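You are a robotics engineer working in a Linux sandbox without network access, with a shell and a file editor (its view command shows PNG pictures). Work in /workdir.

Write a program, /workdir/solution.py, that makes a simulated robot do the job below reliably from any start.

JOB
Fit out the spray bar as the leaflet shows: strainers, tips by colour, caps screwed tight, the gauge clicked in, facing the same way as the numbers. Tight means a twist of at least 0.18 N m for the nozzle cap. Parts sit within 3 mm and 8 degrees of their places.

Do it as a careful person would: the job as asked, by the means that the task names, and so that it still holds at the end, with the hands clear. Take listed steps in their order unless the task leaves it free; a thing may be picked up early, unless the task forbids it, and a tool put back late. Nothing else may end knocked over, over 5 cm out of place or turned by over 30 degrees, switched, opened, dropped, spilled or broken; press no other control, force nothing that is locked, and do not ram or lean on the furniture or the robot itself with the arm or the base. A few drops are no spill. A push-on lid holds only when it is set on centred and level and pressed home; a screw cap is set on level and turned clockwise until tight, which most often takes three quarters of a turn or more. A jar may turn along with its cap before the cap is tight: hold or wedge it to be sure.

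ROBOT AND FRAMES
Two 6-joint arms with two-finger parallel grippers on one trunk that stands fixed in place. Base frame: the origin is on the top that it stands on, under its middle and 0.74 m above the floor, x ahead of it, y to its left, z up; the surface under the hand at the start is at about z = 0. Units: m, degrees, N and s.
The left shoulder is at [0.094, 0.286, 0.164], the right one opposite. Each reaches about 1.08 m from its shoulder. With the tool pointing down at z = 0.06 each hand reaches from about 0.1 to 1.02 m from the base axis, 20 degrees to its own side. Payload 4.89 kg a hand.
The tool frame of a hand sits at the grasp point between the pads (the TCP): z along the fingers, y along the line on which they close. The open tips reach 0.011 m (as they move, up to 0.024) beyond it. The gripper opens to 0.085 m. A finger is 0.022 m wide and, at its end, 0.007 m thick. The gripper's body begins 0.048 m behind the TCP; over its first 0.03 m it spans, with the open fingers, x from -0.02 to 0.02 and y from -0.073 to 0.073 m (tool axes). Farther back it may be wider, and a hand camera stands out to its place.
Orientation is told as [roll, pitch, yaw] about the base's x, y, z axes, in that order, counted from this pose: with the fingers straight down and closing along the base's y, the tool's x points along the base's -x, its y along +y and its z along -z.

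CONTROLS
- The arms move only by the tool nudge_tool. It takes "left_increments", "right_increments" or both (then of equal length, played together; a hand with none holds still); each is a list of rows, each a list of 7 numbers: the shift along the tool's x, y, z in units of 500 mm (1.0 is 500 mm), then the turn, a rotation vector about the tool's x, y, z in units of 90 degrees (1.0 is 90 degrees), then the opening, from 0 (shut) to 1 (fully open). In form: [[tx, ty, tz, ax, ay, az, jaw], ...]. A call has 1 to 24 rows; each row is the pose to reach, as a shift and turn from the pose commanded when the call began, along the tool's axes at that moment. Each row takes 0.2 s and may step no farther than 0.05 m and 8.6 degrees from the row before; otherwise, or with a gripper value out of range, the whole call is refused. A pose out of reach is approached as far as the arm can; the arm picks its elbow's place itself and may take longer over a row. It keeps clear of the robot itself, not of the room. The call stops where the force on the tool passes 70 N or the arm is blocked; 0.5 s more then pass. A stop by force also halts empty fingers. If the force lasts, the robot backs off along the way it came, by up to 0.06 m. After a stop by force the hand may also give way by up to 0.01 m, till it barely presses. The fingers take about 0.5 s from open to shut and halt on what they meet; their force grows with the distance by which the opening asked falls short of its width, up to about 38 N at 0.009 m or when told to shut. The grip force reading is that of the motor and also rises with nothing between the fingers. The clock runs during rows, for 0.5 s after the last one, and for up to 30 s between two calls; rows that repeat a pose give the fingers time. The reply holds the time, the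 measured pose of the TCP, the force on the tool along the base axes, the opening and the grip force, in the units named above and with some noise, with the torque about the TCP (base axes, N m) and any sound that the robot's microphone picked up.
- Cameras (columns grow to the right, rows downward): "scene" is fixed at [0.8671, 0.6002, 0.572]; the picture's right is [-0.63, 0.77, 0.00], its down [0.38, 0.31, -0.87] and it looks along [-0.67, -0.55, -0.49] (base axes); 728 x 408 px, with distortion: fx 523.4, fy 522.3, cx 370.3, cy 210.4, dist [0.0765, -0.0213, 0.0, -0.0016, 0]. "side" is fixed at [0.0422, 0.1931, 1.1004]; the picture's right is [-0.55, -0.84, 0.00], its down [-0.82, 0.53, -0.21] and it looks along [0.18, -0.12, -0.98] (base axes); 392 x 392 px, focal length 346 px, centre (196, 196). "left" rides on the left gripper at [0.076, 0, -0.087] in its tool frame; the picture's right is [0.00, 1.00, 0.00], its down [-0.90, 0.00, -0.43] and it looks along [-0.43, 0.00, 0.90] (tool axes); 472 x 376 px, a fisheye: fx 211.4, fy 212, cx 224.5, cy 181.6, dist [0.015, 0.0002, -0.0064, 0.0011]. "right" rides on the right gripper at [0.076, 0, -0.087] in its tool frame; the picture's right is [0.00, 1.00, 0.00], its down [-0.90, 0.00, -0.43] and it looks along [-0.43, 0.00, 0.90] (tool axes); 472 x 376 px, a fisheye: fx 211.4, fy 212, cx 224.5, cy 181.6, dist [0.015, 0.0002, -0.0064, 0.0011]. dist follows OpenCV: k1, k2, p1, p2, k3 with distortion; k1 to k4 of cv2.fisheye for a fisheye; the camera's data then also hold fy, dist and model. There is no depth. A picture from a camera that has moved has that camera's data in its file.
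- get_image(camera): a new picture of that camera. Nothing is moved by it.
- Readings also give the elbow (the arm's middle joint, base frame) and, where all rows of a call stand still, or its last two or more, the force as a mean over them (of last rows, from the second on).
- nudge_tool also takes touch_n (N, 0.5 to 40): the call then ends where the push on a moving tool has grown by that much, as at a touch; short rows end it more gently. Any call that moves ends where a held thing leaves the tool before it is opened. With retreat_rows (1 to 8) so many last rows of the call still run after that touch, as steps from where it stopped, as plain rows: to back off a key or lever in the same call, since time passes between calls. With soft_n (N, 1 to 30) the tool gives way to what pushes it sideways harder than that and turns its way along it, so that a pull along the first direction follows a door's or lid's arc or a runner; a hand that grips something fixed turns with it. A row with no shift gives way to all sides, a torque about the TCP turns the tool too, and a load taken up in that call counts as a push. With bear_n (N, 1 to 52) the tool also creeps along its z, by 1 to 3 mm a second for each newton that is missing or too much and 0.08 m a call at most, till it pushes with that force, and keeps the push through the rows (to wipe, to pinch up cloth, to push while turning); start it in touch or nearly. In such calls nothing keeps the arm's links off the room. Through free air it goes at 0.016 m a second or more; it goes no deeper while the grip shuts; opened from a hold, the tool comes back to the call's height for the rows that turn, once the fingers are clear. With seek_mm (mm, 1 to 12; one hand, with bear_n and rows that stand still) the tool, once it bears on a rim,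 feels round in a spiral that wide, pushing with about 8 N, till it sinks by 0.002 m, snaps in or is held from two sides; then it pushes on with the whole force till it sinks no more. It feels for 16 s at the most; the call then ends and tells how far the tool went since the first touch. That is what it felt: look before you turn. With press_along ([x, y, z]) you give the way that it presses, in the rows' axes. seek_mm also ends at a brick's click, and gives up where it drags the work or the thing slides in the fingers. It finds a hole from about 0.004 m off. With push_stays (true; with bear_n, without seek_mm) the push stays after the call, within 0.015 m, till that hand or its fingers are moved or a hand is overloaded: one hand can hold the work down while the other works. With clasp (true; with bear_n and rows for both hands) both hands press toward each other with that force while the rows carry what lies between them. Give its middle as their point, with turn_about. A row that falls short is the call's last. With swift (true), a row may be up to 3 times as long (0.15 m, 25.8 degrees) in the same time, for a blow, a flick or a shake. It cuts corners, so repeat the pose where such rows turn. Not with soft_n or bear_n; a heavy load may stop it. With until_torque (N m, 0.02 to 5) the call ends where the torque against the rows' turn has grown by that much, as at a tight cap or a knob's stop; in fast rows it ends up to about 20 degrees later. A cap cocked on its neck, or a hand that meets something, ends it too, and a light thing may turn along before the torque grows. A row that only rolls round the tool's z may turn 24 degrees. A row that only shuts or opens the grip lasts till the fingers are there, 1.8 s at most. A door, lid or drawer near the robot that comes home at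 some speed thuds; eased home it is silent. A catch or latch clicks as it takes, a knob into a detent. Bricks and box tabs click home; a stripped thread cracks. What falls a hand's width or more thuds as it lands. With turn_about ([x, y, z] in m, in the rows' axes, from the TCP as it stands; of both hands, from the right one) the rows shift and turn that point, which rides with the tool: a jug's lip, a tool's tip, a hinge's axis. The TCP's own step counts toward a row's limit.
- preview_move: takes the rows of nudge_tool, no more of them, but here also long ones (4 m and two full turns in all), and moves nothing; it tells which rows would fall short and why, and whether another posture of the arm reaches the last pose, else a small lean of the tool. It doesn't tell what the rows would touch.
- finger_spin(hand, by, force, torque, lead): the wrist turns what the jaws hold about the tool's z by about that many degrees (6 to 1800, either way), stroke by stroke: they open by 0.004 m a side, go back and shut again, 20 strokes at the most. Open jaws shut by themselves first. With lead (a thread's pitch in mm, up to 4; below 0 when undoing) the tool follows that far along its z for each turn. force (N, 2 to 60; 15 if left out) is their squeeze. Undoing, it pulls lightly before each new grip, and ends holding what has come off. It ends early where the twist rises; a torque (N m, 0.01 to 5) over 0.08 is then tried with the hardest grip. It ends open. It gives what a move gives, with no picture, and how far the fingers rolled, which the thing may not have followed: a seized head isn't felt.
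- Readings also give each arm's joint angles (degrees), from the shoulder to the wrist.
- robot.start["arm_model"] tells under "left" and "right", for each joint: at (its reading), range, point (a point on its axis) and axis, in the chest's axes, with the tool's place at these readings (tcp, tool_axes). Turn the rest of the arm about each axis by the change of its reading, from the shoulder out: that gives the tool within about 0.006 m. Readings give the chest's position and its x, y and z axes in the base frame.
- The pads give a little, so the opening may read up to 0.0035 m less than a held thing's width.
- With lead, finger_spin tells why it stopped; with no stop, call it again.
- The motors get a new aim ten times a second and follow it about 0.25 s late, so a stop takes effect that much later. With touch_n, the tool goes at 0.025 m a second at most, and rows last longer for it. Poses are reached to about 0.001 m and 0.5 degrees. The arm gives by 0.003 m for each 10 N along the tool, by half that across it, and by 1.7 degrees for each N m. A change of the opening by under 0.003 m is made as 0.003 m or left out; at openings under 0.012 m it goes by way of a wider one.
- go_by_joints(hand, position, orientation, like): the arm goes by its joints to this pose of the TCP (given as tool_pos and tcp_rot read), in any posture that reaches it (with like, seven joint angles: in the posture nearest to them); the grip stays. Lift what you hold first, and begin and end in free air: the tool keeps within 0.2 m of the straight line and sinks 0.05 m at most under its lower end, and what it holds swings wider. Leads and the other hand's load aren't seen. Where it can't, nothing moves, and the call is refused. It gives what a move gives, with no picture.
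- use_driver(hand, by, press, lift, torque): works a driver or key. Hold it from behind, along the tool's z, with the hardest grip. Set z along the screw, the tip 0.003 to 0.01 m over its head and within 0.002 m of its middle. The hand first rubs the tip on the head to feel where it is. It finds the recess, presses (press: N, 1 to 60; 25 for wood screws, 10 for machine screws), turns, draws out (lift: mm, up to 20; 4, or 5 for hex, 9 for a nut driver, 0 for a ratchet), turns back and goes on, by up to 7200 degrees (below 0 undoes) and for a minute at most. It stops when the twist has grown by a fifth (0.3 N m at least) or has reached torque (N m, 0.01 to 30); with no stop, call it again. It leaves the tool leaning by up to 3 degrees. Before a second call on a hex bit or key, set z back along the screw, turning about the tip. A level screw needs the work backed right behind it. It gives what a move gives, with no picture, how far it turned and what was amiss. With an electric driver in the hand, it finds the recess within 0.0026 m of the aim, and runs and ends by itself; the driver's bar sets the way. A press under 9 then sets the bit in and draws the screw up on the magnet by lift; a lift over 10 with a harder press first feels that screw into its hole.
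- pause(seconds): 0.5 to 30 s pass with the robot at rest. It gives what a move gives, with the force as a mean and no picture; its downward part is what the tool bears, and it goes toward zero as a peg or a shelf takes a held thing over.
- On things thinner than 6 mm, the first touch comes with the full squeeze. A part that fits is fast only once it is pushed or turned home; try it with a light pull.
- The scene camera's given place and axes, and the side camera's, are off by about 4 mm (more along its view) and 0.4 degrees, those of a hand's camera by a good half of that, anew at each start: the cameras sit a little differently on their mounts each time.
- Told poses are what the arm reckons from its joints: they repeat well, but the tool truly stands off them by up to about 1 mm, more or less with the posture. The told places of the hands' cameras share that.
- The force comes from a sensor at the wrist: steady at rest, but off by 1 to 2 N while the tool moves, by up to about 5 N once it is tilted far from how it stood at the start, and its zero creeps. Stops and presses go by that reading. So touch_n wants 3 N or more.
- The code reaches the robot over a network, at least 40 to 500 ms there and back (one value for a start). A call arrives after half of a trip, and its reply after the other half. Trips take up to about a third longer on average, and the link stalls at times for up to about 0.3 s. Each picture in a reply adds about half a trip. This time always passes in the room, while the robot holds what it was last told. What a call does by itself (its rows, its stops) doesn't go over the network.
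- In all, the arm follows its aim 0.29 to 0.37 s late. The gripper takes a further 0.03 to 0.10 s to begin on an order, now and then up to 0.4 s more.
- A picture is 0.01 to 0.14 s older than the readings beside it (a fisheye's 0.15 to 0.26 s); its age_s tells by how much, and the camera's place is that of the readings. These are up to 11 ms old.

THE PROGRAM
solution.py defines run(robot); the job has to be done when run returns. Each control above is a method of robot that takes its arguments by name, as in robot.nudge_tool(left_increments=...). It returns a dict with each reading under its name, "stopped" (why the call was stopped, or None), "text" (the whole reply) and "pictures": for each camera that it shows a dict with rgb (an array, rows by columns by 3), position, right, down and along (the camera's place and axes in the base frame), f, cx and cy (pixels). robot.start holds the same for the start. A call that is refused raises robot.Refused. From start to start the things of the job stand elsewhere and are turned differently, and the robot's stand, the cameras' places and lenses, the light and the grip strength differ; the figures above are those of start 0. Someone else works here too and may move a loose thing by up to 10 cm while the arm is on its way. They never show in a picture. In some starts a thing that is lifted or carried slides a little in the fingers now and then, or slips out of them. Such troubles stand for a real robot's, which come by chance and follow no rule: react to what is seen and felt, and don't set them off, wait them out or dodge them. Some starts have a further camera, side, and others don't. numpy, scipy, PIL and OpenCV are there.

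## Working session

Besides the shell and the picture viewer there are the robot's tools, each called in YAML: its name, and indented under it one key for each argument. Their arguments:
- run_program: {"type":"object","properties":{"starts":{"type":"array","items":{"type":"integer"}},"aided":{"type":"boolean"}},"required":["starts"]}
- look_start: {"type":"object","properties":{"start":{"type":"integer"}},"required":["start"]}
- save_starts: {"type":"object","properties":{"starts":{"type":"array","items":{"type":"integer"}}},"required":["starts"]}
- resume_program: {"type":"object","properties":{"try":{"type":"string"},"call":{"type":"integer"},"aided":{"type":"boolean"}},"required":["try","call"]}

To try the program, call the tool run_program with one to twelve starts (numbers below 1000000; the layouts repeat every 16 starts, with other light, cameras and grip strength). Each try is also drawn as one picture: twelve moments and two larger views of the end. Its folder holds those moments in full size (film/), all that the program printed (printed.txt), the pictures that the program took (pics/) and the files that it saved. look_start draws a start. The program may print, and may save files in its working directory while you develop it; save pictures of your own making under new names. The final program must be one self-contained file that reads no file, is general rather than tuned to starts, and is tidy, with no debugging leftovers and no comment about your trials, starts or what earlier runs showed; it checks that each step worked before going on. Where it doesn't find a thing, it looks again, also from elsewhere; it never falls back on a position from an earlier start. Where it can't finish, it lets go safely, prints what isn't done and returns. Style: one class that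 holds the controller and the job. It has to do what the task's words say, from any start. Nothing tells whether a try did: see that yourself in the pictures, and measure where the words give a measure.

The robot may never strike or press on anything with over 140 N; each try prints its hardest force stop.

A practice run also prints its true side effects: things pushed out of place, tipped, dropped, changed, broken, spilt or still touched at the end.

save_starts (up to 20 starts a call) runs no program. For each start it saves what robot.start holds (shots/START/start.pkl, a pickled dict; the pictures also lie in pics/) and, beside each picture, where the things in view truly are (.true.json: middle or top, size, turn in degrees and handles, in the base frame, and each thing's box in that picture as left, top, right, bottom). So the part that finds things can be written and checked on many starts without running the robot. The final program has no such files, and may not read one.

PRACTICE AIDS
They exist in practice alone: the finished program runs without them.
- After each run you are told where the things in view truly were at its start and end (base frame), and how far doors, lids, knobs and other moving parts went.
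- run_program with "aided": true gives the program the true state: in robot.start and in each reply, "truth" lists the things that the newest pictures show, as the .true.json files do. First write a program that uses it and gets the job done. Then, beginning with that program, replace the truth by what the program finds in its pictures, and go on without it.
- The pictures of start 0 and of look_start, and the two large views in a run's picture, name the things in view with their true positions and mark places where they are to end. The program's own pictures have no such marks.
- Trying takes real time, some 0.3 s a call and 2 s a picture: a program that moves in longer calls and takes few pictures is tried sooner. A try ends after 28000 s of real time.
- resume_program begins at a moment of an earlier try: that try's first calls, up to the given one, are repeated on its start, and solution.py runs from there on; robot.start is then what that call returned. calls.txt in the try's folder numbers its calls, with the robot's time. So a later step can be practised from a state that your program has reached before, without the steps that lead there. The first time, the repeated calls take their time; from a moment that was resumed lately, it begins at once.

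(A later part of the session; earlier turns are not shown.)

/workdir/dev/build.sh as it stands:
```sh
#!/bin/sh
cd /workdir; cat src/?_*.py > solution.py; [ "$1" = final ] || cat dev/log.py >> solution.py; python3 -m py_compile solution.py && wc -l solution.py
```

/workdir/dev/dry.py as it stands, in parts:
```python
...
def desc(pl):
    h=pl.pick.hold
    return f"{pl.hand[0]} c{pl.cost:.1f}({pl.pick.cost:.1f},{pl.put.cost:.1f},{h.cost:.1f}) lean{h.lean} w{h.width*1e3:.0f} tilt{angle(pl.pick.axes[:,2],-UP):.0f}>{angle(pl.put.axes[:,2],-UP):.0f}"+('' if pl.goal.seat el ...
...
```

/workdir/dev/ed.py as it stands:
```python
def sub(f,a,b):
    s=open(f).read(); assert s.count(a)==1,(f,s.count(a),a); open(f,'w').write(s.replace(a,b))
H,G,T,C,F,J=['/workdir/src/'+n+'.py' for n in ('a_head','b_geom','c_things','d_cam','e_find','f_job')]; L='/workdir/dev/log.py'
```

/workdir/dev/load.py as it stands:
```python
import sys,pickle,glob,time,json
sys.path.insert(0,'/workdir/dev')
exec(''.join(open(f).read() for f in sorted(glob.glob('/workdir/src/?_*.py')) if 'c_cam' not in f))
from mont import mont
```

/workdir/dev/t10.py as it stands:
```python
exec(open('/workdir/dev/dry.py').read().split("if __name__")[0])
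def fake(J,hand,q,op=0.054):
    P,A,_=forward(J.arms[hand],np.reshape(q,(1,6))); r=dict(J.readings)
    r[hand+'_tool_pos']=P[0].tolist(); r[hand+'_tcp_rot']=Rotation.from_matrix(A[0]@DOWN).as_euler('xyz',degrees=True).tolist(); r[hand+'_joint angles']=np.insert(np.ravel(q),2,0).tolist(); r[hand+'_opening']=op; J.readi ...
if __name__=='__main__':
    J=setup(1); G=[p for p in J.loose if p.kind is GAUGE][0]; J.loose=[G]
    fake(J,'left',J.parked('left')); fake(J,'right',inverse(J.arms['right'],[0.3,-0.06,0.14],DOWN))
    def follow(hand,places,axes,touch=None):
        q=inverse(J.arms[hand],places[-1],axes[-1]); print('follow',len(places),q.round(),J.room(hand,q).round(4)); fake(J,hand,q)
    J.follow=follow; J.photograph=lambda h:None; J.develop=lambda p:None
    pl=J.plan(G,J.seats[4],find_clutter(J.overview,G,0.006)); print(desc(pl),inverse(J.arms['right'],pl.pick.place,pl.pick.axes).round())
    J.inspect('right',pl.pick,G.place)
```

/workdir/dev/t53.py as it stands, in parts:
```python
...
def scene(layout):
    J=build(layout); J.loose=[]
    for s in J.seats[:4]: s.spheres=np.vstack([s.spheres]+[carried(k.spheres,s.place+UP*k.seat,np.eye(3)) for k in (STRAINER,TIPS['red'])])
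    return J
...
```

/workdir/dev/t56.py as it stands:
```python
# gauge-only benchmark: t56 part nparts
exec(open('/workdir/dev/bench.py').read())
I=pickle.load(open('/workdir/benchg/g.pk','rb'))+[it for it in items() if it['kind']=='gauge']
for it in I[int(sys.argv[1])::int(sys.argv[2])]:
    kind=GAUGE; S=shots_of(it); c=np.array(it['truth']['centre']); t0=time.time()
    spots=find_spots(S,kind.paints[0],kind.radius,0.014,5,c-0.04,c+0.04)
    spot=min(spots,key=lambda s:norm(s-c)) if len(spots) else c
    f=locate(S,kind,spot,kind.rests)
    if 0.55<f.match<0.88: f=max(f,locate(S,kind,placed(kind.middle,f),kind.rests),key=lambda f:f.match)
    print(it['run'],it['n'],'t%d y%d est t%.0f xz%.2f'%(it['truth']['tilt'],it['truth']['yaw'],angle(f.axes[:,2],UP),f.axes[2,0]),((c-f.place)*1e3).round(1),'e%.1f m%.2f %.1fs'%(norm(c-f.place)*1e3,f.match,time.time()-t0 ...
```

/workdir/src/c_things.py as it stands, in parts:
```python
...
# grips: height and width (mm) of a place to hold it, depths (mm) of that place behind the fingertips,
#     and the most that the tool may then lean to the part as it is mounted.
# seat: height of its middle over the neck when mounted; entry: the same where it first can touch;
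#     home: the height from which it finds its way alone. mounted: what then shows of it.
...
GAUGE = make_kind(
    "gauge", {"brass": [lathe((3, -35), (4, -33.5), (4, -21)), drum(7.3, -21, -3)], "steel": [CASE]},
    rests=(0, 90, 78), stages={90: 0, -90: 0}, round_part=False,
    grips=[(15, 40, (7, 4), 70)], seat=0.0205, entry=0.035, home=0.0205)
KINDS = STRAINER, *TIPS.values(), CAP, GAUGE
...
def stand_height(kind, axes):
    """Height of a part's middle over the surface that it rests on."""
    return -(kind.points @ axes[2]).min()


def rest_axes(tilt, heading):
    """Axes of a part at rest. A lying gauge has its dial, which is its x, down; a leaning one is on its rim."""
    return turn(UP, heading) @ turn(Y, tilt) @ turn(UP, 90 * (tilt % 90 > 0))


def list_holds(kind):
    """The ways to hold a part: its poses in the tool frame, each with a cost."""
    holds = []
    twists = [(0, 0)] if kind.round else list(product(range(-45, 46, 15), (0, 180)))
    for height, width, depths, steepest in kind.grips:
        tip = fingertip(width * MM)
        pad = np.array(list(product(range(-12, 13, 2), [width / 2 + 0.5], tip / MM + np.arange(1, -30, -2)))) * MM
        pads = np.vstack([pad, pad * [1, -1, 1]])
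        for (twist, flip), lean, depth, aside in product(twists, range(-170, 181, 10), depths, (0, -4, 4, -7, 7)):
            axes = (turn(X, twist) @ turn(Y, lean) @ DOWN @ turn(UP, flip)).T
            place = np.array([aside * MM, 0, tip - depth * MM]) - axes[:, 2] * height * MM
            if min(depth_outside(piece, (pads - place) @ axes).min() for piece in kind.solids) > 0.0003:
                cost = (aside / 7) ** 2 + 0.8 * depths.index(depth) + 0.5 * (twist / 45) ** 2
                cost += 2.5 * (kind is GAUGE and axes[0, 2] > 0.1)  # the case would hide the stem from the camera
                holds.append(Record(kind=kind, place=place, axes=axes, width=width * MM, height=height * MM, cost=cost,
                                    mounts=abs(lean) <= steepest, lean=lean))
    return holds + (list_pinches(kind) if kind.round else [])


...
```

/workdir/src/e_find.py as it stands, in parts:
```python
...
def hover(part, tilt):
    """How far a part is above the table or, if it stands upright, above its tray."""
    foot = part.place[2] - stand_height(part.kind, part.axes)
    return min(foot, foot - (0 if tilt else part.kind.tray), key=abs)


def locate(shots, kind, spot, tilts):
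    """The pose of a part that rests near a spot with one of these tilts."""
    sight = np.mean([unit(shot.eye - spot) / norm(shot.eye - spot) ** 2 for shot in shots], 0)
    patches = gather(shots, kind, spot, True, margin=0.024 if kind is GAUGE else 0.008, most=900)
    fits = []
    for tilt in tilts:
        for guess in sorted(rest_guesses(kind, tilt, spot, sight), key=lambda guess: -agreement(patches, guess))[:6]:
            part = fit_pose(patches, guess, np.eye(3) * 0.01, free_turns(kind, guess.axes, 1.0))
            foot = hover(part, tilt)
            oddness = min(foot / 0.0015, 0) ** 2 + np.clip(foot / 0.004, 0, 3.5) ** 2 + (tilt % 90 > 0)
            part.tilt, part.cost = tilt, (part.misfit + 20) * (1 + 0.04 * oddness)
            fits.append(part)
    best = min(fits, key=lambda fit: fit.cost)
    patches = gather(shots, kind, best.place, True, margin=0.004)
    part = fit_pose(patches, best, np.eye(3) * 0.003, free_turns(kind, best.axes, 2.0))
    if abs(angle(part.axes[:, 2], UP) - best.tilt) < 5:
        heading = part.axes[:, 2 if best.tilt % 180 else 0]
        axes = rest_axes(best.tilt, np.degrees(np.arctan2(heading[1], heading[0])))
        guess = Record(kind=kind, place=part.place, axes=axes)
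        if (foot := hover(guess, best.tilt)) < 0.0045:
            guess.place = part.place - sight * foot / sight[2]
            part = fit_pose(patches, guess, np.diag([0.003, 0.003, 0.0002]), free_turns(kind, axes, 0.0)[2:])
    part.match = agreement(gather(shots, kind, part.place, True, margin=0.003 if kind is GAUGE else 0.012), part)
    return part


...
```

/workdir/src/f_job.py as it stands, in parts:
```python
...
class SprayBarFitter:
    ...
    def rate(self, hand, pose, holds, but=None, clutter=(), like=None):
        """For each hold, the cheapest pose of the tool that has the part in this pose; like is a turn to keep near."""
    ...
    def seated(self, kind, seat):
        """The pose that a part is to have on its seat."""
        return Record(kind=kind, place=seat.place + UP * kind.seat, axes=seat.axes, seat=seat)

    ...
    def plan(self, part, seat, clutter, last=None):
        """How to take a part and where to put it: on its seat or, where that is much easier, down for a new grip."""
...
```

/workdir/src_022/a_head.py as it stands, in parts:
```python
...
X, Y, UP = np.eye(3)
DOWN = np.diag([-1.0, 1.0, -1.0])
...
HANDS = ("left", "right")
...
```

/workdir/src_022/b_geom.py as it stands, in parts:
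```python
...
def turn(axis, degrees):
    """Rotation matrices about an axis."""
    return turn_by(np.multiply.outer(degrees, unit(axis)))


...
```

```bash
cd /workdir && export OMP_NUM_THREADS=1; cat > /tmp/e1.py <<'EOF'
exec(open('dev/ed.py').read())
sub(F,'''            foot = hover(part, tilt)
            oddness = min(foot / 0.0015, 0) ** 2 + np.clip(foot / 0.004, 0, 3.5) ** 2 + (tilt % 90 > 0)''',
'''            foot, rarity = hover(part, tilt), tilt > 0 if kind.round else 3 * (tilt % 90 > 0)
            oddness = min(foot / 0.0015, 0) ** 2 + np.clip(foot / 0.004, 0, 3.5) ** 2 + rarity''')
EOF
python /tmp/e1.py; dev/build.sh; (python dev/t56.py 0 2 > /tmp/g0 & python dev/t56.py 1 2 > /tmp/g1; wait); sort /tmp/g0 /tmp/g1 | awk '{e=$(NF-2); m=$(NF-1); sub("e","",e); sub("m","",m); if (e+0>2.6 || m+0<0.9) print}'; cat dev/t54.py; cat dev/t53.py; grep -n "no grip" runs/022_start94/log.txt | head -3
```

```text
1564 solution.py
013_start25 77 t90 y29 est t90 xz-1.00 [-2.3  2.4  0.1] e3.3 m0.95 4.7s
015_start50 83 t90 y16 est t90 xz-1.00 [-2.6  2.2  0.1] e3.4 m0.97 4.9s
015_start50 87 t90 y16 est t90 xz-1.00 [-2.4  2.   0.1] e3.1 m0.97 5.2s
020_start76 110 t90 y-15 est t90 xz-1.00 [0.9 2.6 0.1] e2.8 m0.97 8.4s
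020_start77 77 t90 y-23 est t90 xz-1.00 [0.3 3.2 0.2] e3.2 m0.97 5.8s
022_start70 141 t88 y117 est t85 xz-0.01 [ 0.3 -0.5 -0.7] e0.9 m0.86 10.3s
022_start70 147 t88 y117 est t85 xz-0.01 [ 0.2 -0.2 -0.7] e0.8 m0.86 10.0s
022_start70 149 t88 y117 est t78 xz-0.00 [1.7 1.6 3.1] e3.9 m0.83 10.1s
022_start70 161 t88 y117 est t84 xz-0.04 [ 1.3  0.7 -0.3] e1.5 m0.86 10.1s
022_start70 173 t88 y117 est t0 xz0.00 [  6.1 -11.8 -15.1] e20.1 m0.71 8.4s
022_start70 185 t88 y117 est t93 xz-1.00 [-0.7  0.2  1.2] e1.4 m0.84 14.1s
022_start70 187 t88 y117 est t86 xz0.02 [0.4 0.9 0.7] e1.3 m0.89 4.1s
022_start70 199 t88 y117 est t85 xz-0.03 [1.1 0.3 0.4] e1.2 m0.86 8.5s
022_start70 211 t88 y117 est t86 xz0.00 [ 0.7  0.  -0.6] e0.9 m0.86 10.0s
022_start70 213 t88 y136 est t84 xz0.05 [0.4 0.2 0.3] e0.5 m0.87 7.9s
022_start70 225 t88 y136 est t0 xz0.00 [  8.8  -8.7 -15.1] e19.6 m0.73 8.4s
022_start70 225 t88 y136 est t0 xz0.00 [  8.8  -8.7 -15.1] e19.6 m0.73 8.7s
022_start79 131 t75 y-3 est t90 xz-1.00 [-0.9 -1.4  4.1] e4.4 m0.92 6.4s
022_start79 143 t75 y-3 est t78 xz-0.00 [ 0.1  3.  -1.6] e3.4 m0.93 3.8s
022_start79 171 t75 y-3 est t90 xz-1.00 [0.8 0.9 4.1] e4.2 m0.95 6.2s
exec(open('/workdir/dev/t53.py').read().rsplit("if __name__",1)[0])
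J=scene(0); bar=J.seats[4].place; K=TIPS['red']
for play in (0.005,0.003):
  PLAY=play; working_shape.cache_clear()
  for x,y,tl,hd in ((37,279,108,-87),(-34,194,41,29),(46,59,108,260),(-38,70,108,279),(-15,317,108,44),(29,130,108,90),(-29,130,108,90),(-29,130,41,90),(-31,130,41,0),(-31,130,41,180),(31,130,108,0),(31,130,108,180)):
    ax=rest_axes(K,tl,hd); part=Record(kind=K,place=np.array([bar[0]+x*MM,bar[1]+y*MM,stand_height(K,ax)]),axes=ax,tries=0); J.loose=[part]
    try: print(play,x,y,tl,hd,desc(J.plan(part,J.seats[2],())))
    except RuntimeError as e: print(play,x,y,tl,hd,e)
# how often a part that lies by the bar or the leaflet has no grip: t53 layout seed count
exec(open('/workdir/dev/sim.py').read().split("if __name__=='__main__':\n  for s")[0])
def cases(J,seed,count):
    rng=np.random.default_rng(seed); bar=J.seats[4].place; out=[]
    while len(out)<count:
        kind=[STRAINER,TIPS['red'],TIPS['red'],CAP][rng.integers(4)]
        tl=rng.choice({STRAINER.name:[80,80,80,180],'red tip':[41,108],'cap':[0,90]}[kind.name]); hd=rng.uniform(0,360)
        ax=rest_axes(tl,hd); p=np.array([bar[0]+rng.uniform(-.075,.075),bar[1]+rng.uniform(-.06,.38),stand_height(kind,ax)])
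        part=Record(kind=kind,place=p,axes=ax,tries=0); pts=placed(kind.points,part)
        gap=min(depth_outside(f,pts).min() for f in J.fixtures)
        if 0<gap<0.03: part.gap=gap; part.tl=tl; part.hd=hd; out.append(part)
    return out
def scene(layout):
    J=build(layout); J.loose=[]
    for s in J.seats[:4]: s.spheres=np.vstack([s.spheres]+[carried(k.spheres,s.place+UP*k.seat,np.eye(3)) for k in (STRAINER,TIPS['red'])])
    return J
if __name__=='__main__':
    J=scene(int(sys.argv[1])); bad=0; C=cases(J,int(sys.argv[2]),int(sys.argv[3])); t0=time.time(); costs=[]
    for part in C:
        J.loose=[part]
        try: pl=J.plan(part,J.seats[4 if 0 else 2],()); costs.append(pl.cost); d=None
        except RuntimeError as e: bad+=1; print(part.kind.name,((part.place-J.seats[4].place)[:2]*1e3).round(),part.tl,'h%.0f gap %.0f'%(part.hd,part.gap*1e3))
    print('no grip',bad,'of',len(C),'t %.0f'%(time.time()-t0),np.percentile(costs,[50,90]))
194:  935 c326 !! SETBACK no grip reaches the cap.
199:  954 c332 !! SETBACK no grip reaches the cap.
204:  966 c337 !! SETBACK no grip reaches the cap.
```

```bash
cd /workdir && export OMP_NUM_THREADS=1; cat > /tmp/e1.py <<'EOF'
exec(open('dev/ed.py').read())
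sub(F,'''            foot, rarity = hover(part, tilt), tilt > 0 if kind.round else 3 * (tilt % 90 > 0)
            oddness = min(foot / 0.0015, 0) ** 2 + np.clip(foot / 0.004, 0, 3.5) ** 2 + rarity''','''            foot, fallen = hover(part, tilt), (tilt if kind.round else tilt % 90) > 0
            oddness = min(foot / 0.0015, 0) ** 2 + np.clip(foot / 0.004, 0, 3.5) ** 2 + fallen''')
EOF
python /tmp/e1.py; dev/build.sh; cat > dev/t58.py <<'EOF'
exec(open('/workdir/dev/t53.py').read().rsplit("if __name__",1)[0])
J=scene(6); rng=np.random.default_rng(1)
for k in range(24):
    tl=rng.choice([78,85]); ax=rest_axes(tl,k*15)@turn(UP,180*rng.integers(2)); x,y=rng.uniform(.15,.5),rng.uniform(-.4,-.2)
    part=Record(kind=GAUGE,place=np.array([x,y,stand_height(GAUGE,ax)]),axes=ax,tries=0); J.loose=[part]
    try: print(k*15,tl,round(x,2),round(y,2),desc(J.plan(part,J.seats[4],())))
    except RuntimeError as e: print(k*15,tl,e)
EOF
(python dev/t58.py > /tmp/o58 2>&1 & python dev/t56.py 0 1 > /tmp/g0; wait); cat /tmp/o58; sort /tmp/g0 | awk '{e=$(NF-2); m=$(NF-1); sub("e","",e); sub("m","",m); if (e+0>3.5 || m+0<0.8) print}'; sed -n 183,200p runs/022_start94/log.txt | cut -c1-200
```

```text
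1564 solution.py
0 78 0.48 -0.37 r c16.3(2.5,11.5,2.3) lean0 w40 tilt33>45
15 85 no grip reaches the gauge
30 78 0.29 -0.29 r c16.0(2.2,11.5,2.3) lean0 w40 tilt33>45
45 78 no grip reaches the gauge
60 85 no grip reaches the gauge
75 78 0.2 -0.32 r c9.5(3.5,3.6,2.3) lean-10 w40 tilt34>46
90 85 no grip reaches the gauge
105 78 no grip reaches the gauge
120 85 no grip reaches the gauge
135 85 no grip reaches the gauge
150 78 no grip reaches the gauge
165 78 no grip reaches the gauge
180 78 no grip reaches the gauge
195 78 no grip reaches the gauge
210 78 no grip reaches the gauge
225 85 no grip reaches the gauge
240 78 0.44 -0.26 r c11.8(5.5,5.0,1.3) lean0 w40 tilt33>45
255 85 no grip reaches the gauge
270 78 no grip reaches the gauge
285 85 no grip reaches the gauge
300 85 no grip reaches the gauge
315 78 0.44 -0.34 r c16.0(2.2,11.5,2.3) lean0 w40 tilt33>45
330 78 0.37 -0.24 r c8.3(2.3,3.6,2.3) lean-10 w40 tilt34>46
345 85 no grip reaches the gauge
022_start70 149 t88 y117 est t78 xz-0.00 [1.7 1.6 3.1] e3.9 m0.83 9.9s
022_start70 173 t88 y117 est t83 xz-0.03 [-0.3  0.1 -1. ] e1.1 m0.79 8.2s
022_start70 225 t88 y136 est t85 xz0.01 [-1.2  0.6  0. ] e1.3 m0.77 6.2s
022_start70 225 t88 y136 est t85 xz0.01 [-1.2  0.6  0. ] e1.3 m0.77 8.7s
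022_start79 131 t75 y-3 est t90 xz-1.00 [-0.9 -1.4  4.1] e4.4 m0.92 5.3s
022_start79 171 t75 y-3 est t90 xz-1.00 [0.8 0.9 4.1] e4.2 m0.95 5.2s
  826 c315   inspect p82-83 [[-15, -79, -60], [-15, 100, -60]] base 53
  826 c315   upright mounted cap (299.6 -44.1 79.7) m0.94 d (-0.4 1.8 0.7) TRUE-est (0.4 -0.9 -0.7) t0 y45
  834 c318   closed op 34.0 off (0.5 -0.1 0.7)
  834 c319     >  fingers rolled: 720.0|strokes: 5 F [-0.6, -0.6, -1.6] op 0.0512
  884 c319   spun 720 (720.0, False) (300.2 -44.2 95.0)
  884 c320     > the twist at the wrist rose to the torque asked for fingers rolled: 352.0|strokes: 4 F [-0.6, -0.6, -2.3] op 0.0512
  921 c320   spun 720 (352.0, True) (300.2 -44.4 93.4)
  923 c321 == cap 4 try 0 real 1412
  923 c321   plan left c12.8(10.8 0.3 1.8) lean-20 w33 tilt 20>20 
  935 c326   inspect p84-85 [[-39, 120, -116], [-18, -40, -89]] base 39
  935 c326   locate cap (260.8 -108.5 9.5) t0 h0 m0.97 TRUE-est (0.2 -0.5 0.5) t0 y-43
  935 c326 !! SETBACK no grip reaches the cap.
  935 c326 == cap 4 try 1 real 1432
  935 c326   plan right c0.4(0.3 0.1 0.0) lean0 w33 tilt 0>0 
  954 c332   inspect p86-87 [[-16, 119, -60], [-14, -100, -60]] base 50
  954 c332   locate cap (261.8 -108.1 9.6) t0 h0 m0.99 TRUE-est (-0.8 -0.9 0.4) t0 y-43
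  954 c332 !! SETBACK no grip reaches the cap.
  954 c332 == cap 4 try 2 real 1457
```

```bash
cd /workdir && export OMP_NUM_THREADS=1; cat > /tmp/e1.py <<'EOF'
exec(open('dev/ed.py').read())
sub(T,'''    grips=[(15, 40, (7, 4), 70)], seat''','''    grips=[(15, 40, (7, 4), 70, *product(range(-45, 46, 15), (0, 180))), (15, 22, (12, 7), 70, (0, 90), (0, 270))],
    seat''')
sub(T,'''#     and the most that the tool may then lean to the part as it is mounted.
''','''#     the most that the tool may lean to the part as it is mounted and, unless the part is round,
#     its turns (about the tool's x and about its own z) between the pads.
''')
sub(T,'''    twists = [(0, 0)] if kind.round else list(product(range(-45, 46, 15), (0, 180)))
    for height, width, depths, steepest in kind.grips:
''','''    for height, width, depths, steepest, *turns in kind.grips:
''')
sub(T,'''        for (twist, flip), lean, depth, aside in product(twists, range(-170, 181, 10), depths, (0, -4, 4, -7, 7)):
''','''        for (twist, flip), lean, depth, aside in product(
                turns or [(0, 0)], range(-170, 181, 10), depths, (0, -4, 4, -7, 7)):
''')
sub(T,'''                cost = (aside / 7) ** 2 + 0.8 * depths.index(depth) + 0.5 * (twist / 45) ** 2
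''','''                cost = (aside / 7) ** 2 + 0.8 * depths.index(depth) + 0.5 * (twist / 45) ** 2 + 4 * (flip % 180 > 0)
''')
EOF
python /tmp/e1.py; dev/build.sh; python dev/t58.py; for r in 70 94 83; do grep -B4 -A3 "fell short\|no clear way\|rows must" runs/022_start$r/log.txt | cut -c1-260; echo ======; done
```

```text
1566 solution.py
0 78 0.48 -0.37 r c16.3(2.5,11.5,2.3) lean0 w40 tilt33>45
15 85 no grip reaches the gauge
30 78 0.29 -0.29 r c16.0(2.2,11.5,2.3) lean0 w40 tilt33>45
45 78 no grip reaches the gauge
60 85 no grip reaches the gauge
75 78 0.2 -0.32 r c9.5(3.5,3.6,2.3) lean-10 w40 tilt34>46
90 85 no grip reaches the gauge
105 78 no grip reaches the gauge
120 85 no grip reaches the gauge
135 85 no grip reaches the gauge
150 78 no grip reaches the gauge
165 78 no grip reaches the gauge
180 78 no grip reaches the gauge
195 78 no grip reaches the gauge
210 78 no grip reaches the gauge
225 85 no grip reaches the gauge
240 78 0.44 -0.26 r c11.8(5.5,5.0,1.3) lean0 w40 tilt33>45
255 85 no grip reaches the gauge
270 78 no grip reaches the gauge
285 85 no grip reaches the gauge
300 85 no grip reaches the gauge
315 78 0.44 -0.34 r c16.0(2.2,11.5,2.3) lean0 w40 tilt33>45
330 78 0.37 -0.24 r c8.3(2.3,3.6,2.3) lean-10 w40 tilt34>46
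345 85 no grip reaches the gauge
 2045 c725 !! SETBACK the fingers missed the gauge.
 2048 c727 == gauge 5 try 10 real 2916
 2048 c727   plan right c22.7(13.3 2.6 1.8) lean-130 w40 tilt 37>40 STAGE (185.0 115.0 11.0) t90
 2054 c729     >  right hand out of reach, approached as far as the arm can: row 14 (row 14: the arm would meet the robot's body; short by 0.005 m and 9.0 degrees) F [-2.0, 1.1, -0.3] op 0.0501
 2057 c729 !! SETBACK the right hand fell short of its aim.
 2057 c729 == gauge 5 try 11 real 2923
 2057 c729   plan right c23.6(12.5 1.8 4.3) lean-130 w40 tilt 37>40 STAGE (185.0 115.0 11.0) t90
 2057 c730     >  right hand out of reach, approached as far as the arm can: row 1 (row 1: the arm would meet the robot's body; short by 0.005 m and 7.0 degrees) F [-1.8, 0.5, -0.3] op 0.0501
 2059 c730 !! SETBACK the rows must be a list of 1 to 24 entries.
 2059 c730 == gauge 5 try 12 real 2926
 2059 c730   plan right c23.8(15.6 0.6 2.0) lean-80 w40 tilt 13>10 STAGE (395.0 -70.0 11.0) t90
 2065 c734   inspect p213-214 [[-14, 60, -60], [-13, -120, -60]] base 54
======
  200 c90   inspect p25-26 [[-27, 60, -83], [-19, -120, -59]] base 50
  200 c90   locate strainer (37.6 77.7 12.1) t0 h0 m0.95 TRUE-est (0.4 0.3 -0.1) t0 y-45
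  200 c90   plan left c2.6(2.5 0.1 0.0) lean-10 w21 tilt 10>10 
  213 c95     >  left hand out of reach, approached as far as the arm can: row 4 (row 4: the arm would meet the robot's body; short by 0.028 m and 0.0 degrees) F [0.7, 0.8, 0.3] op 0.0308
  215 c95 !! SETBACK the left hand fell short of its aim.
  215 c95 == strainer 4 try 2 real 387
  215 c95   plan left c1.3(0.8 0.6 0.0) lean30 w21 tilt 30>30 
  226 c100   inspect p28-29 [[-10, -80, -59], [-9, 100, -58]] base 51
======
  533 c216   plan left c0.1(0.1 0.0 0.0) lean0 w21 tilt 0>0 
  563 c220   inspect p53-54 [[-15, 99, -60], [-15, -80, -60]] base 51
  563 c220   locate strainer (178.3 15.3 8.8) t80 h125 m0.94 TRUE-est (-0.3 0.7 0.2) t79 y36
  563 c220   plan right c9.0(5.0 0.3 1.8) lean-20 w21 tilt 61>20 
  569 c221 !! SETBACK the right hand finds no clear way.
  569 c221 == strainer 4 try 3 real 894
  569 c221   plan right c9.0(7.0 0.3 1.8) lean-20 w21 tilt 61>20 
  569 c221 !! SETBACK the right hand finds no clear way.
  569 c221 == strainer 4 try 4 real 895
  569 c221   plan right c9.7(7.3 0.7 1.8) lean30 w21 tilt 51>30 
  569 c221 !! SETBACK the right hand finds no clear way.
  569 c221 == strainer 4 try 5 real 897
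  569 c221   plan right c11.0(9.0 0.3 1.8) lean-20 w21 tilt 61>20 
  569 c221 !! SETBACK the right hand finds no clear way.
  569 c221 == strainer 4 try 6 real 898
  606 c242 stock p64 eyes ['(-1.5 -0.7 -1.9)', '(-2.0 -0.5 -1.0)'] socket (299.4 -173.2 74.5) gau[432, -374]0.95 cap[325, -345]0.98 cap[187, -462]0.97 cap[49, -261]0.96 cap[261, -199]0.96 gre[355, 177]0.87 yel[472, 332]0.88 red[437, 234]0.95 red[355, 246]0.90 
  606 c242   plan left c0.1(0.1 0.0 0.0) lean0 w21 tilt 0>0 
======
```

```bash
cd /workdir && export OMP_NUM_THREADS=1; cat dev/offl.py | head -20; cat dev/t49.py; cat > /tmp/t.py <<'EOF'
exec(open('/workdir/dev/t53.py').read().rsplit("if __name__",1)[0])
J=scene(6); H=[h for h in J.holds['gauge'] if h.width<0.03]; print(len(H), len(J.holds['gauge']))
ax=rest_axes(78,100); part=Record(kind=GAUGE,place=np.array([.3,-.3,stand_height(GAUGE,ax)]),axes=ax,tries=0); J.loose=[part]
for hand in HANDS:
    print([(p.hold.lean,round(p.cost,1)) for p in J.rate(hand,part,H,part) if p.hold.cost<4.1])
    g=J.seated(GAUGE,J.seats[4]); print([(p.hold.lean,round(p.cost,1)) for p in J.rate(hand,g,H,g.seat) if p.hold.cost<4.1])
EOF
python /tmp/t.py
```

```text
exec(open('/workdir/dev/load.py').read())
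st=pickle.load(open('/workdir/shots/0/start.pkl','rb'))
ARMS={h:read_arm(st['arm_model'][h],np.array(st['chest position'])) for h in HANDS}
LENS=make_lens(st['pictures']['left'])
def tool_of(last,h): return Record(place=np.array(last[h+'_tool_pos']),axes=Rotation.from_euler('xyz',last[h+'_tcp_rot'],degrees=True).as_matrix()@DOWN)
def mk(p,h,off=np.zeros(3),solids=()):
    last=p['last']; tool=tool_of(last,h); op=last[h+'_opening']
    lens=make_lens(p)
    shot=Record(lens=lens,eye=placed(CAMERA_EYE+off,tool),axes=tool.axes@CAMERA_AXES,tool=tool,opening=op,rgb=p['rgb'])
    shot.sight=(lens.sight@shot.axes.T).astype(np.float32)
    hs=hand_spheres(op).copy(); hs[:,:3]=placed(hs[:,:3],tool)
    shot.hand=lens.outside|np.isfinite(np.min([solid_distance(shot,solid(placed(c,tool))) for c in gripper_pieces(op)],0))
    sp=[POST+[0,0,0,0.02]]
    for k in HANDS:
        t=tool_of(last,k); g=arm_spheres(ARMS[k],inverse(ARMS[k],t.place,t.axes),hand_spheres(last[k+'_opening']))
        sp+=[x[0] for x in (g[1:] if k==h else g)]
    shot.depth=np.min([sphere_distance(shot,np.vstack(sp))]+[solid_distance(shot,s) for s in solids],0)
    g=shot.eye[:2]-shot.sight[...,:2]*(shot.eye[2]/np.minimum(shot.sight[...,2:],-1e-3))
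    table=((g>TABLE_LOW)&(g<TABLE_HIGH)).all(-1)&~shot.hand&np.isinf(shot.depth)
    shot.layers=split_layers(p['rgb'],np.median(p['rgb'][table],0).astype(np.float32))
# replay the travel between two poses with the scene of a picture; prints the path
exec(open('/workdir/dev/sim.py').read().split("if __name__=='__main__':\n  for s")[0])
exec(open('/workdir/dev/rep.py').read().split("\n",1)[1])
def scene(run,n,layout):
    J=build(layout); d=pickle.load(open(f'/workdir/runs/{run}/p{n:03d}.pk','rb'))
    J.fixtures=d['fixtures']; J.loose=[]
    for a,(p,s) in zip(J.seats,d['seats']): a.place=p; a.spheres=s
    return J,d
def verbose(J):
    def follow(hand,places,axes,touch=None):
        q=inverse(J.arms[hand],places,axes)
        for p,a,j in zip(places,axes,q):
            other=J.arm_body(OTHER[hand],J.joints(OTHER[hand])); r,m=J.robot_room(hand,j[None],J.shape(hand),other)
            print('  ',(p*1e3).round(),j.round(),'robot %.0f things %.0f'%(r[0]*1e3,J.thing_gaps(m).min()*1e3))
        return Sim.follow(J,hand,places,axes,touch)
    J.follow=follow
if __name__=='__main__':
    J,d=scene('020_start76',67,12); verbose(J)
    t=d['tool']; part=Record(kind=TIPS['yellow'],place=np.array([.405,-.06,.0114]),axes=rest_axes(TIPS['yellow'],41,270)); J.loose=[part]
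    J.jaws['right']=.0231
    pl=J.plan(part,J.seats[1],()); print(desc(pl),pl.pick.axes.T.round(2))
    J.inspect(pl.hand,pl.pick,part.place)
    J,d=scene('020_start78',36,14); verbose(J)
    part=Record(kind=TIPS['red'],place=np.array([.18,-.09,.012]),axes=np.eye(3)); J.loose=[part]; J.jaws['right']=.0231
    pl=J.plan(part,J.seats[0],()); print(desc(pl),pl.pick.axes.T.round(2))
    J.inspect(pl.hand,pl.pick,part.place)
40 3792
[]
[(0, np.float64(0.0)), (0, np.float64(0.0))]
[]
[(0, np.float64(0.2)), (0, np.float64(0.2))]
```

```bash
cd /workdir && export OMP_NUM_THREADS=1; cat > /tmp/e1.py <<'EOF'
exec(open('dev/ed.py').read())
sub(T,'''(turn(X, twist) @ turn(Y, lean) @ DOWN @ turn(UP, flip)).T''','''(turn(UP, flip) @ turn(X, twist) @ turn(Y, lean) @ DOWN).T''')
sub(T,'''#     its turns (about the tool's x and about its own z) between the pads.''','''#     the turns of the pads (about the part's x, then about its z).''')
EOF
python /tmp/e1.py; dev/build.sh; python dev/t58.py; cat dev/sim.py
```

```text
1566 solution.py
0 78 0.48 -0.37 r c16.3(2.5,11.5,2.3) lean0 w40 tilt33>45
15 85 0.26 -0.32 r c6.3(1.3,1.0,4.0) lean-40 w22 tilt45>40
30 78 0.29 -0.29 r c5.9(0.9,1.0,4.0) lean-40 w22 tilt38>40
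45 78 0.41 -0.29 r c12.2(3.1,4.8,4.3) lean-50 w22 tilt28>50
60 85 no grip reaches the gauge
75 78 0.2 -0.32 r c8.5(3.0,1.5,4.0) lean-20 w22 tilt58>20
90 85 no grip reaches the gauge
105 78 no grip reaches the gauge
120 85 0.4 -0.29 r c8.7(3.4,1.0,4.3) lean-40 w22 tilt45>40
135 85 0.21 -0.21 r c11.1(3.0,3.7,4.3) lean-40 w22 tilt45>40
150 78 no grip reaches the gauge
165 78 0.36 -0.22 l c11.6(1.7,3.4,6.5) lean60 w22 tilt18>60
180 78 no grip reaches the gauge
195 78 no grip reaches the gauge
210 78 no grip reaches the gauge
225 85 no grip reaches the gauge
240 78 0.44 -0.26 r c11.8(5.5,5.0,1.3) lean0 w40 tilt33>45
255 85 no grip reaches the gauge
270 78 no grip reaches the gauge
285 85 0.46 -0.31 r c7.4(1.3,1.0,5.1) lean-40 w22 tilt45>40
300 85 no grip reaches the gauge
315 78 0.44 -0.34 r c5.9(0.9,1.0,4.0) lean-40 w22 tilt38>40
330 78 0.37 -0.24 r c8.3(2.3,3.6,2.3) lean-10 w40 tilt34>46
345 85 0.2 -0.3 r c6.7(2.2,0.6,4.0) lean-30 w22 tilt55>30
# kinematic dry run of the whole job; usage: sim.py [-move] layouts...
exec(open('/workdir/dev/t10.py').read().split("if __name__ ")[0].rsplit("if __name__",1)[0])
_clutter=find_clutter
class Sim(SprayBarFitter):
    def set(self,hand,**k):
        self.readings={**self.readings,**{hand+'_'+a:b for a,b in k.items()}}
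    def follow(self,hand,places,axes,touch=None):
        q=inverse(self.arms[hand],places,axes); assert np.isfinite(q).all()
        op=self.jaws[hand] or self.opening(hand); fake(self,hand,q[-1],op); self.rows+=len(places); return False
    def grip(self,hand,op):
        self.jaws[hand]=min(op,FULL_OPENING); self.set(hand,opening=self.jaws[hand] or self.width)
    def close_on(self,hand,pick): self.width=pick.hold.width; super().close_on(hand,pick)
    def photograph(self,hand): return Record(eye=placed(CAMERA_EYE,self.tool(hand)))
    def develop(self,p): return p
    def inspect(self,hand,pose,target,spread=52):
        r=super().inspect(hand,pose,target,spread); b=angle(r[0].eye-target,r[1].eye-target)
        if b<spread-12: self.notes.append('base %.0f at %s'%(b,(target*1e3).round()))
        return r
    def take_stock(self,photos): pass
    def find_again(self,shots,part): return 0
    def find_seat(self,shots,seat): return seat.place
    def feel_in(self,*a): return True
    def click_in(self,*a): return True
    def spin(self,*a): return 600,True
    def report(self,n): self.notes.append(self.steps[0].name+': '+n)
    def insert(self,hand,goal,like): super().insert(hand,goal,like); goal.seat.has=goal.kind
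    def is_seated(self,goal):
        super().is_seated(goal); return getattr(goal.seat,'has',None) is goal.kind
    def fetch(self,part,seat):
        pl=super().fetch(part,seat)
        if pl.cost>6.5: self.notes.append(f'{self.steps[0].name} {(part.place*1e3).round().astype(int)} '+desc(pl))
        return pl
find_held=lambda shots,h:Record(**{**vars(h),"match":1})
find_upright=lambda shots,kind,place,rise:Record(match=1,place=place)
def build(s,rng=None):
    global find_clutter
    J=setup(s); J.__class__=Sim; J.rows=0; J.notes=[]
    for x in J.seats: x.done=[]; x.doubtful=False
    tips=[p for p in J.loose if 'tip' in p.kind.name]
    for p in tips:
        k=max(TIPS.values(),key=lambda k:agreement(gather(J.overview,k,p.place,True),Record(kind=k,place=p.place,axes=p.axes))); p.kind=k
    for p in J.loose: p.tries=0; p.home=Record(**vars(p))
    def fc(shots,part,margin):
        # parts already taken away still show in the overview: blank them
        S=J.overview
        gone=[p.home for p in J.all if not any(p is q for q in J.loose) or p.home.place is not p.place]
        S=[Record(**{**vars(x),'hand':np.any([x.hand]+[J.sil(i,x,g) for g in gone],0)}) for i,x in enumerate(S)]
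        return _clutter(S,part,0.005)
    memo={}
    J.sil=lambda i,x,g: memo[i,id(g)] if (i,id(g)) in memo else memo.setdefault((i,id(g)),silhouette(x,g,0.005))
    J.all=list(J.loose); find_clutter=fc
    for h in HANDS: fake(J,h,J.parked(h),0.085)
    return J
if __name__=='__main__':
  for s in map(int,sys.argv[1:]):
    t0=time.time(); J=build(s)
    try: J.work()
    except RuntimeError as e: J.notes.append('STOP '+str(e))
    try: [J.park(h) for h in HANDS]
    except RuntimeError as e: J.notes.append('PARK '+str(e))
    print('==',s,'rows',J.rows,'t %.0f'%(time.time()-t0)); [print('    ',n) for n in J.notes]; sys.stdout.flush()
```

```bash
cd /workdir && export OMP_NUM_THREADS=1; cat > /tmp/t.py <<'EOF'
exec(open('/workdir/dev/t53.py').read().rsplit("if __name__",1)[0])
J=scene(6); print(J.arms['right'].limits); H=[h for h in J.holds['gauge'] if h.width<0.03 and abs(h.place[0]+h.axes[0,2]*0.015)<1e-4 and h.cost in (4,6.5)]; print(len(H))
flip=lambda h:int(np.sign(h.axes[1,0]))
for hand in HANDS:
    g=J.seated(GAUGE,J.seats[4]); print('put',hand,[(p.hold.lean,flip(p.hold),round(float(p.cost),1)) for p in J.rate(hand,g,H,g.seat)])
for hd in range(0,360,45):
  ax=rest_axes(78,hd); part=Record(kind=GAUGE,place=np.array([.35,-.3,stand_height(GAUGE,ax)]),axes=ax,tries=0); J.loose=[part]
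  print(hd,[(p.hold.lean,flip(p.hold)) for p in J.rate('right',part,H,part)])
EOF
python /tmp/t.py
```

```text
[[-166.  166.]
 [ -91.  108.]
 [  20.  157.]
 [ -62.  269.]
 [  20.  160.]
 [-171.  171.]]
72
put left [(0, 1, 0.0), (0, -1, 0.0), (-10, 1, 0.2), (10, 1, 0.1), (10, -1, 0.1), (-10, -1, 0.1), (20, -1, 0.6), (-20, -1, 0.3), (-20, 1, 0.8), (20, 1, 0.3), (-30, 1, 3.0), (30, 1, 0.6), (30, -1, 2.6), (-30, -1, 0.6), (-40, -1, 1.0), (40, 1, 1.0), (50, 1, 1.6), (60, 1, 3.4)]
put right [(0, 1, 0.2), (0, -1, 0.2), (-10, 1, 0.7), (10, 1, 0.1), (10, -1, 0.7), (-10, -1, 0.1), (20, -1, 1.5), (-20, -1, 0.3), (-20, 1, 1.5), (20, 1, 0.3), (-30, 1, 2.6), (30, 1, 0.6), (30, -1, 2.6), (-30, -1, 0.6), (40, -1, 3.7), (-40, -1, 1.0), (-40, 1, 3.7), (40, 1, 1.0), (50, 1, 1.6), (60, 1, 3.0)]
0 [(-80, 1), (-70, 1), (-90, 1), (-60, 1), (-50, 1)]
45 [(80, -1), (-80, 1), (-70, 1), (70, -1), (90, -1), (-90, 1), (-60, 1), (60, -1), (-50, 1), (50, -1), (40, -1), (-40, 1)]
90 [(80, -1), (-80, 1), (-70, 1), (70, -1), (90, -1), (-90, 1), (-60, 1), (60, -1), (100, -1), (-100, 1), (-50, 1), (110, -1), (-110, 1), (-40, 1), (50, -1), (120, -1), (-120, 1), (130, -1), (140, -1)]
135 [(80, -1), (-80, 1), (-70, 1), (70, -1), (90, -1), (-90, 1), (-60, 1), (60, -1), (100, -1), (-100, 1), (-50, 1), (110, -1), (-110, 1), (40, -1), (-120, 1), (120, -1), (130, -1), (140, -1), (50, -1), (-40, 1)]
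180 [(80, -1), (90, -1), (100, -1), (110, -1)]
225 [(80, -1), (-80, 1), (-90, 1), (90, -1), (100, -1), (-100, 1), (110, -1), (-110, 1), (-120, 1), (120, -1)]
270 [(80, -1), (-80, 1), (-70, 1), (70, -1), (90, -1), (-90, 1), (-60, 1), (60, -1), (100, -1), (-100, 1), (-50, 1), (50, -1), (110, -1), (-40, 1), (40, -1), (-110, 1), (-30, 1), (30, -1), (120, -1), (-20, 1)]
315 [(80, -1), (-80, 1), (-70, 1), (70, -1), (90, -1), (-90, 1), (-60, 1), (60, -1), (-100, 1), (100, -1), (50, -1), (-50, 1), (110, -1), (40, -1), (-40, 1), (-30, 1), (30, -1), (-20, 1)]
```

```bash
cd /workdir && export OMP_NUM_THREADS=1; cat > /tmp/e1.py <<'EOF'
exec(open('dev/ed.py').read())
sub(T,'stages={90: 0, -90: 0}','stages={90: 0, -90: 0, 78: 6}')
EOF
python /tmp/e1.py; dev/build.sh; cat > dev/t58.py <<'EOF'
exec(open('/workdir/dev/t53.py').read().rsplit("if __name__",1)[0])
J=scene(int(sys.argv[1])); rng=np.random.default_rng(1)
for k in range(24):
    tl=rng.choice([78,85]); ax=rest_axes(tl,k*15)@turn(UP,180*rng.integers(2)); x,y=rng.uniform(.15,.5),rng.uniform(-.4,-.2)
    part=Record(kind=GAUGE,place=np.array([x,y,stand_height(GAUGE,ax)]),axes=ax,tries=0); J.regrips=0; out=[]
    try:
        for _ in range(4):
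            J.loose=[part]; pl=J.plan(part,J.seats[4],()); out.append(desc(pl))
            if pl.goal.seat: break
            part=pl.goal; J.regrips+=1
    except RuntimeError as e: out.append(str(e))
    print(k*15,tl,round(x,2),round(y,2),' | '.join(out))
EOF
python dev/t58.py 6
```

```text
1566 solution.py
0 78 0.48 -0.37 r c16.3(2.5,11.5,2.3) lean0 w40 tilt33>45
15 85 0.26 -0.32 r c6.3(1.3,1.0,4.0) lean-40 w22 tilt45>40
30 78 0.29 -0.29 r c5.9(0.9,1.0,4.0) lean-40 w22 tilt38>40
45 78 0.41 -0.29 r c12.2(3.1,4.8,4.3) lean-50 w22 tilt28>50
60 85 0.43 -0.34 l c15.5(0.0,0.2,4.0) lean-80 w22 tilt5>2 STAGE [ 0.18 -0.07  0.02] t78 | r c8.5(2.2,5.0,1.3) lean0 w40 tilt33>45
75 78 0.2 -0.32 r c8.5(3.0,1.5,4.0) lean-20 w22 tilt58>20
90 85 0.24 -0.25 r c18.1(1.5,0.5,5.1) lean-60 w22 tilt25>18 STAGE [0.19 0.13 0.02] t78 | l c8.5(1.4,3.0,4.0) lean-30 w22 tilt48>30
105 78 0.32 -0.2 no grip reaches the gauge
120 85 0.4 -0.29 r c8.7(3.4,1.0,4.3) lean-40 w22 tilt45>40
135 85 0.21 -0.21 r c11.1(3.0,3.7,4.3) lean-40 w22 tilt45>40
150 78 0.19 -0.28 no grip reaches the gauge
165 78 0.36 -0.22 l c11.6(1.7,3.4,6.5) lean60 w22 tilt18>60
180 78 0.34 -0.31 l c15.8(0.3,0.5,4.0) lean-100 w22 tilt22>22 STAGE [0.19 0.13 0.02] t78 | r c19.4(0.2,0.2,4.0) lean-90 w22 tilt12>12 STAGE [ 0.18 -0.07  0.02] t78 | r c23.4(0.2,0.2,4.0) lean-90 w22 tilt12>12 STAGE [0.19 0.13 0.02] t78 | r c27.4(0.2,0.2,4.0) lean-90 w22 tilt12>12 STAGE [ 0.18 -0.07  0.02] t78
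195 78 0.37 -0.23 l c15.8(0.3,0.5,4.0) lean-100 w22 tilt22>22 STAGE [0.19 0.13 0.02] t78 | r c19.4(0.2,0.2,4.0) lean-90 w22 tilt12>12 STAGE [ 0.18 -0.07  0.02] t78 | r c23.4(0.2,0.2,4.0) lean-90 w22 tilt12>12 STAGE [0.19 0.13 0.02] t78 | r c27.4(0.2,0.2,4.0) lean-90 w22 tilt12>12 STAGE [ 0.18 -0.07  0.02] t78
210 78 0.24 -0.23 no grip reaches the gauge
225 85 0.33 -0.25 no grip reaches the gauge
240 78 0.44 -0.26 r c11.8(5.5,5.0,1.3) lean0 w40 tilt33>45
255 85 0.22 -0.24 no grip reaches the gauge
270 78 0.18 -0.23 r c17.6(1.8,0.8,4.0) lean-110 w22 tilt32>32 STAGE [0.19 0.13 0.02] t78 | r c19.4(0.2,0.2,4.0) lean-90 w22 tilt12>12 STAGE [ 0.18 -0.07  0.02] t78 | r c23.4(0.2,0.2,4.0) lean-90 w22 tilt12>12 STAGE [0.19 0.13 0.02] t78 | r c27.4(0.2,0.2,4.0) lean-90 w22 tilt12>12 STAGE [ 0.18 -0.07  0.02] t78
285 85 0.46 -0.31 r c7.4(1.3,1.0,5.1) lean-40 w22 tilt45>40
300 85 0.15 -0.27 r c23.5(4.3,3.0,4.3) lean-130 w22 tilt45>52 STAGE [0.4  0.14 0.02] t78 | r c8.6(2.3,5.0,1.3) lean0 w40 tilt33>45
315 78 0.44 -0.34 r c5.9(0.9,1.0,4.0) lean-40 w22 tilt38>40
330 78 0.37 -0.24 r c8.3(2.3,3.6,2.3) lean-10 w40 tilt34>46
345 85 0.2 -0.3 r c6.7(2.2,0.6,4.0) lean-30 w22 tilt55>30
```

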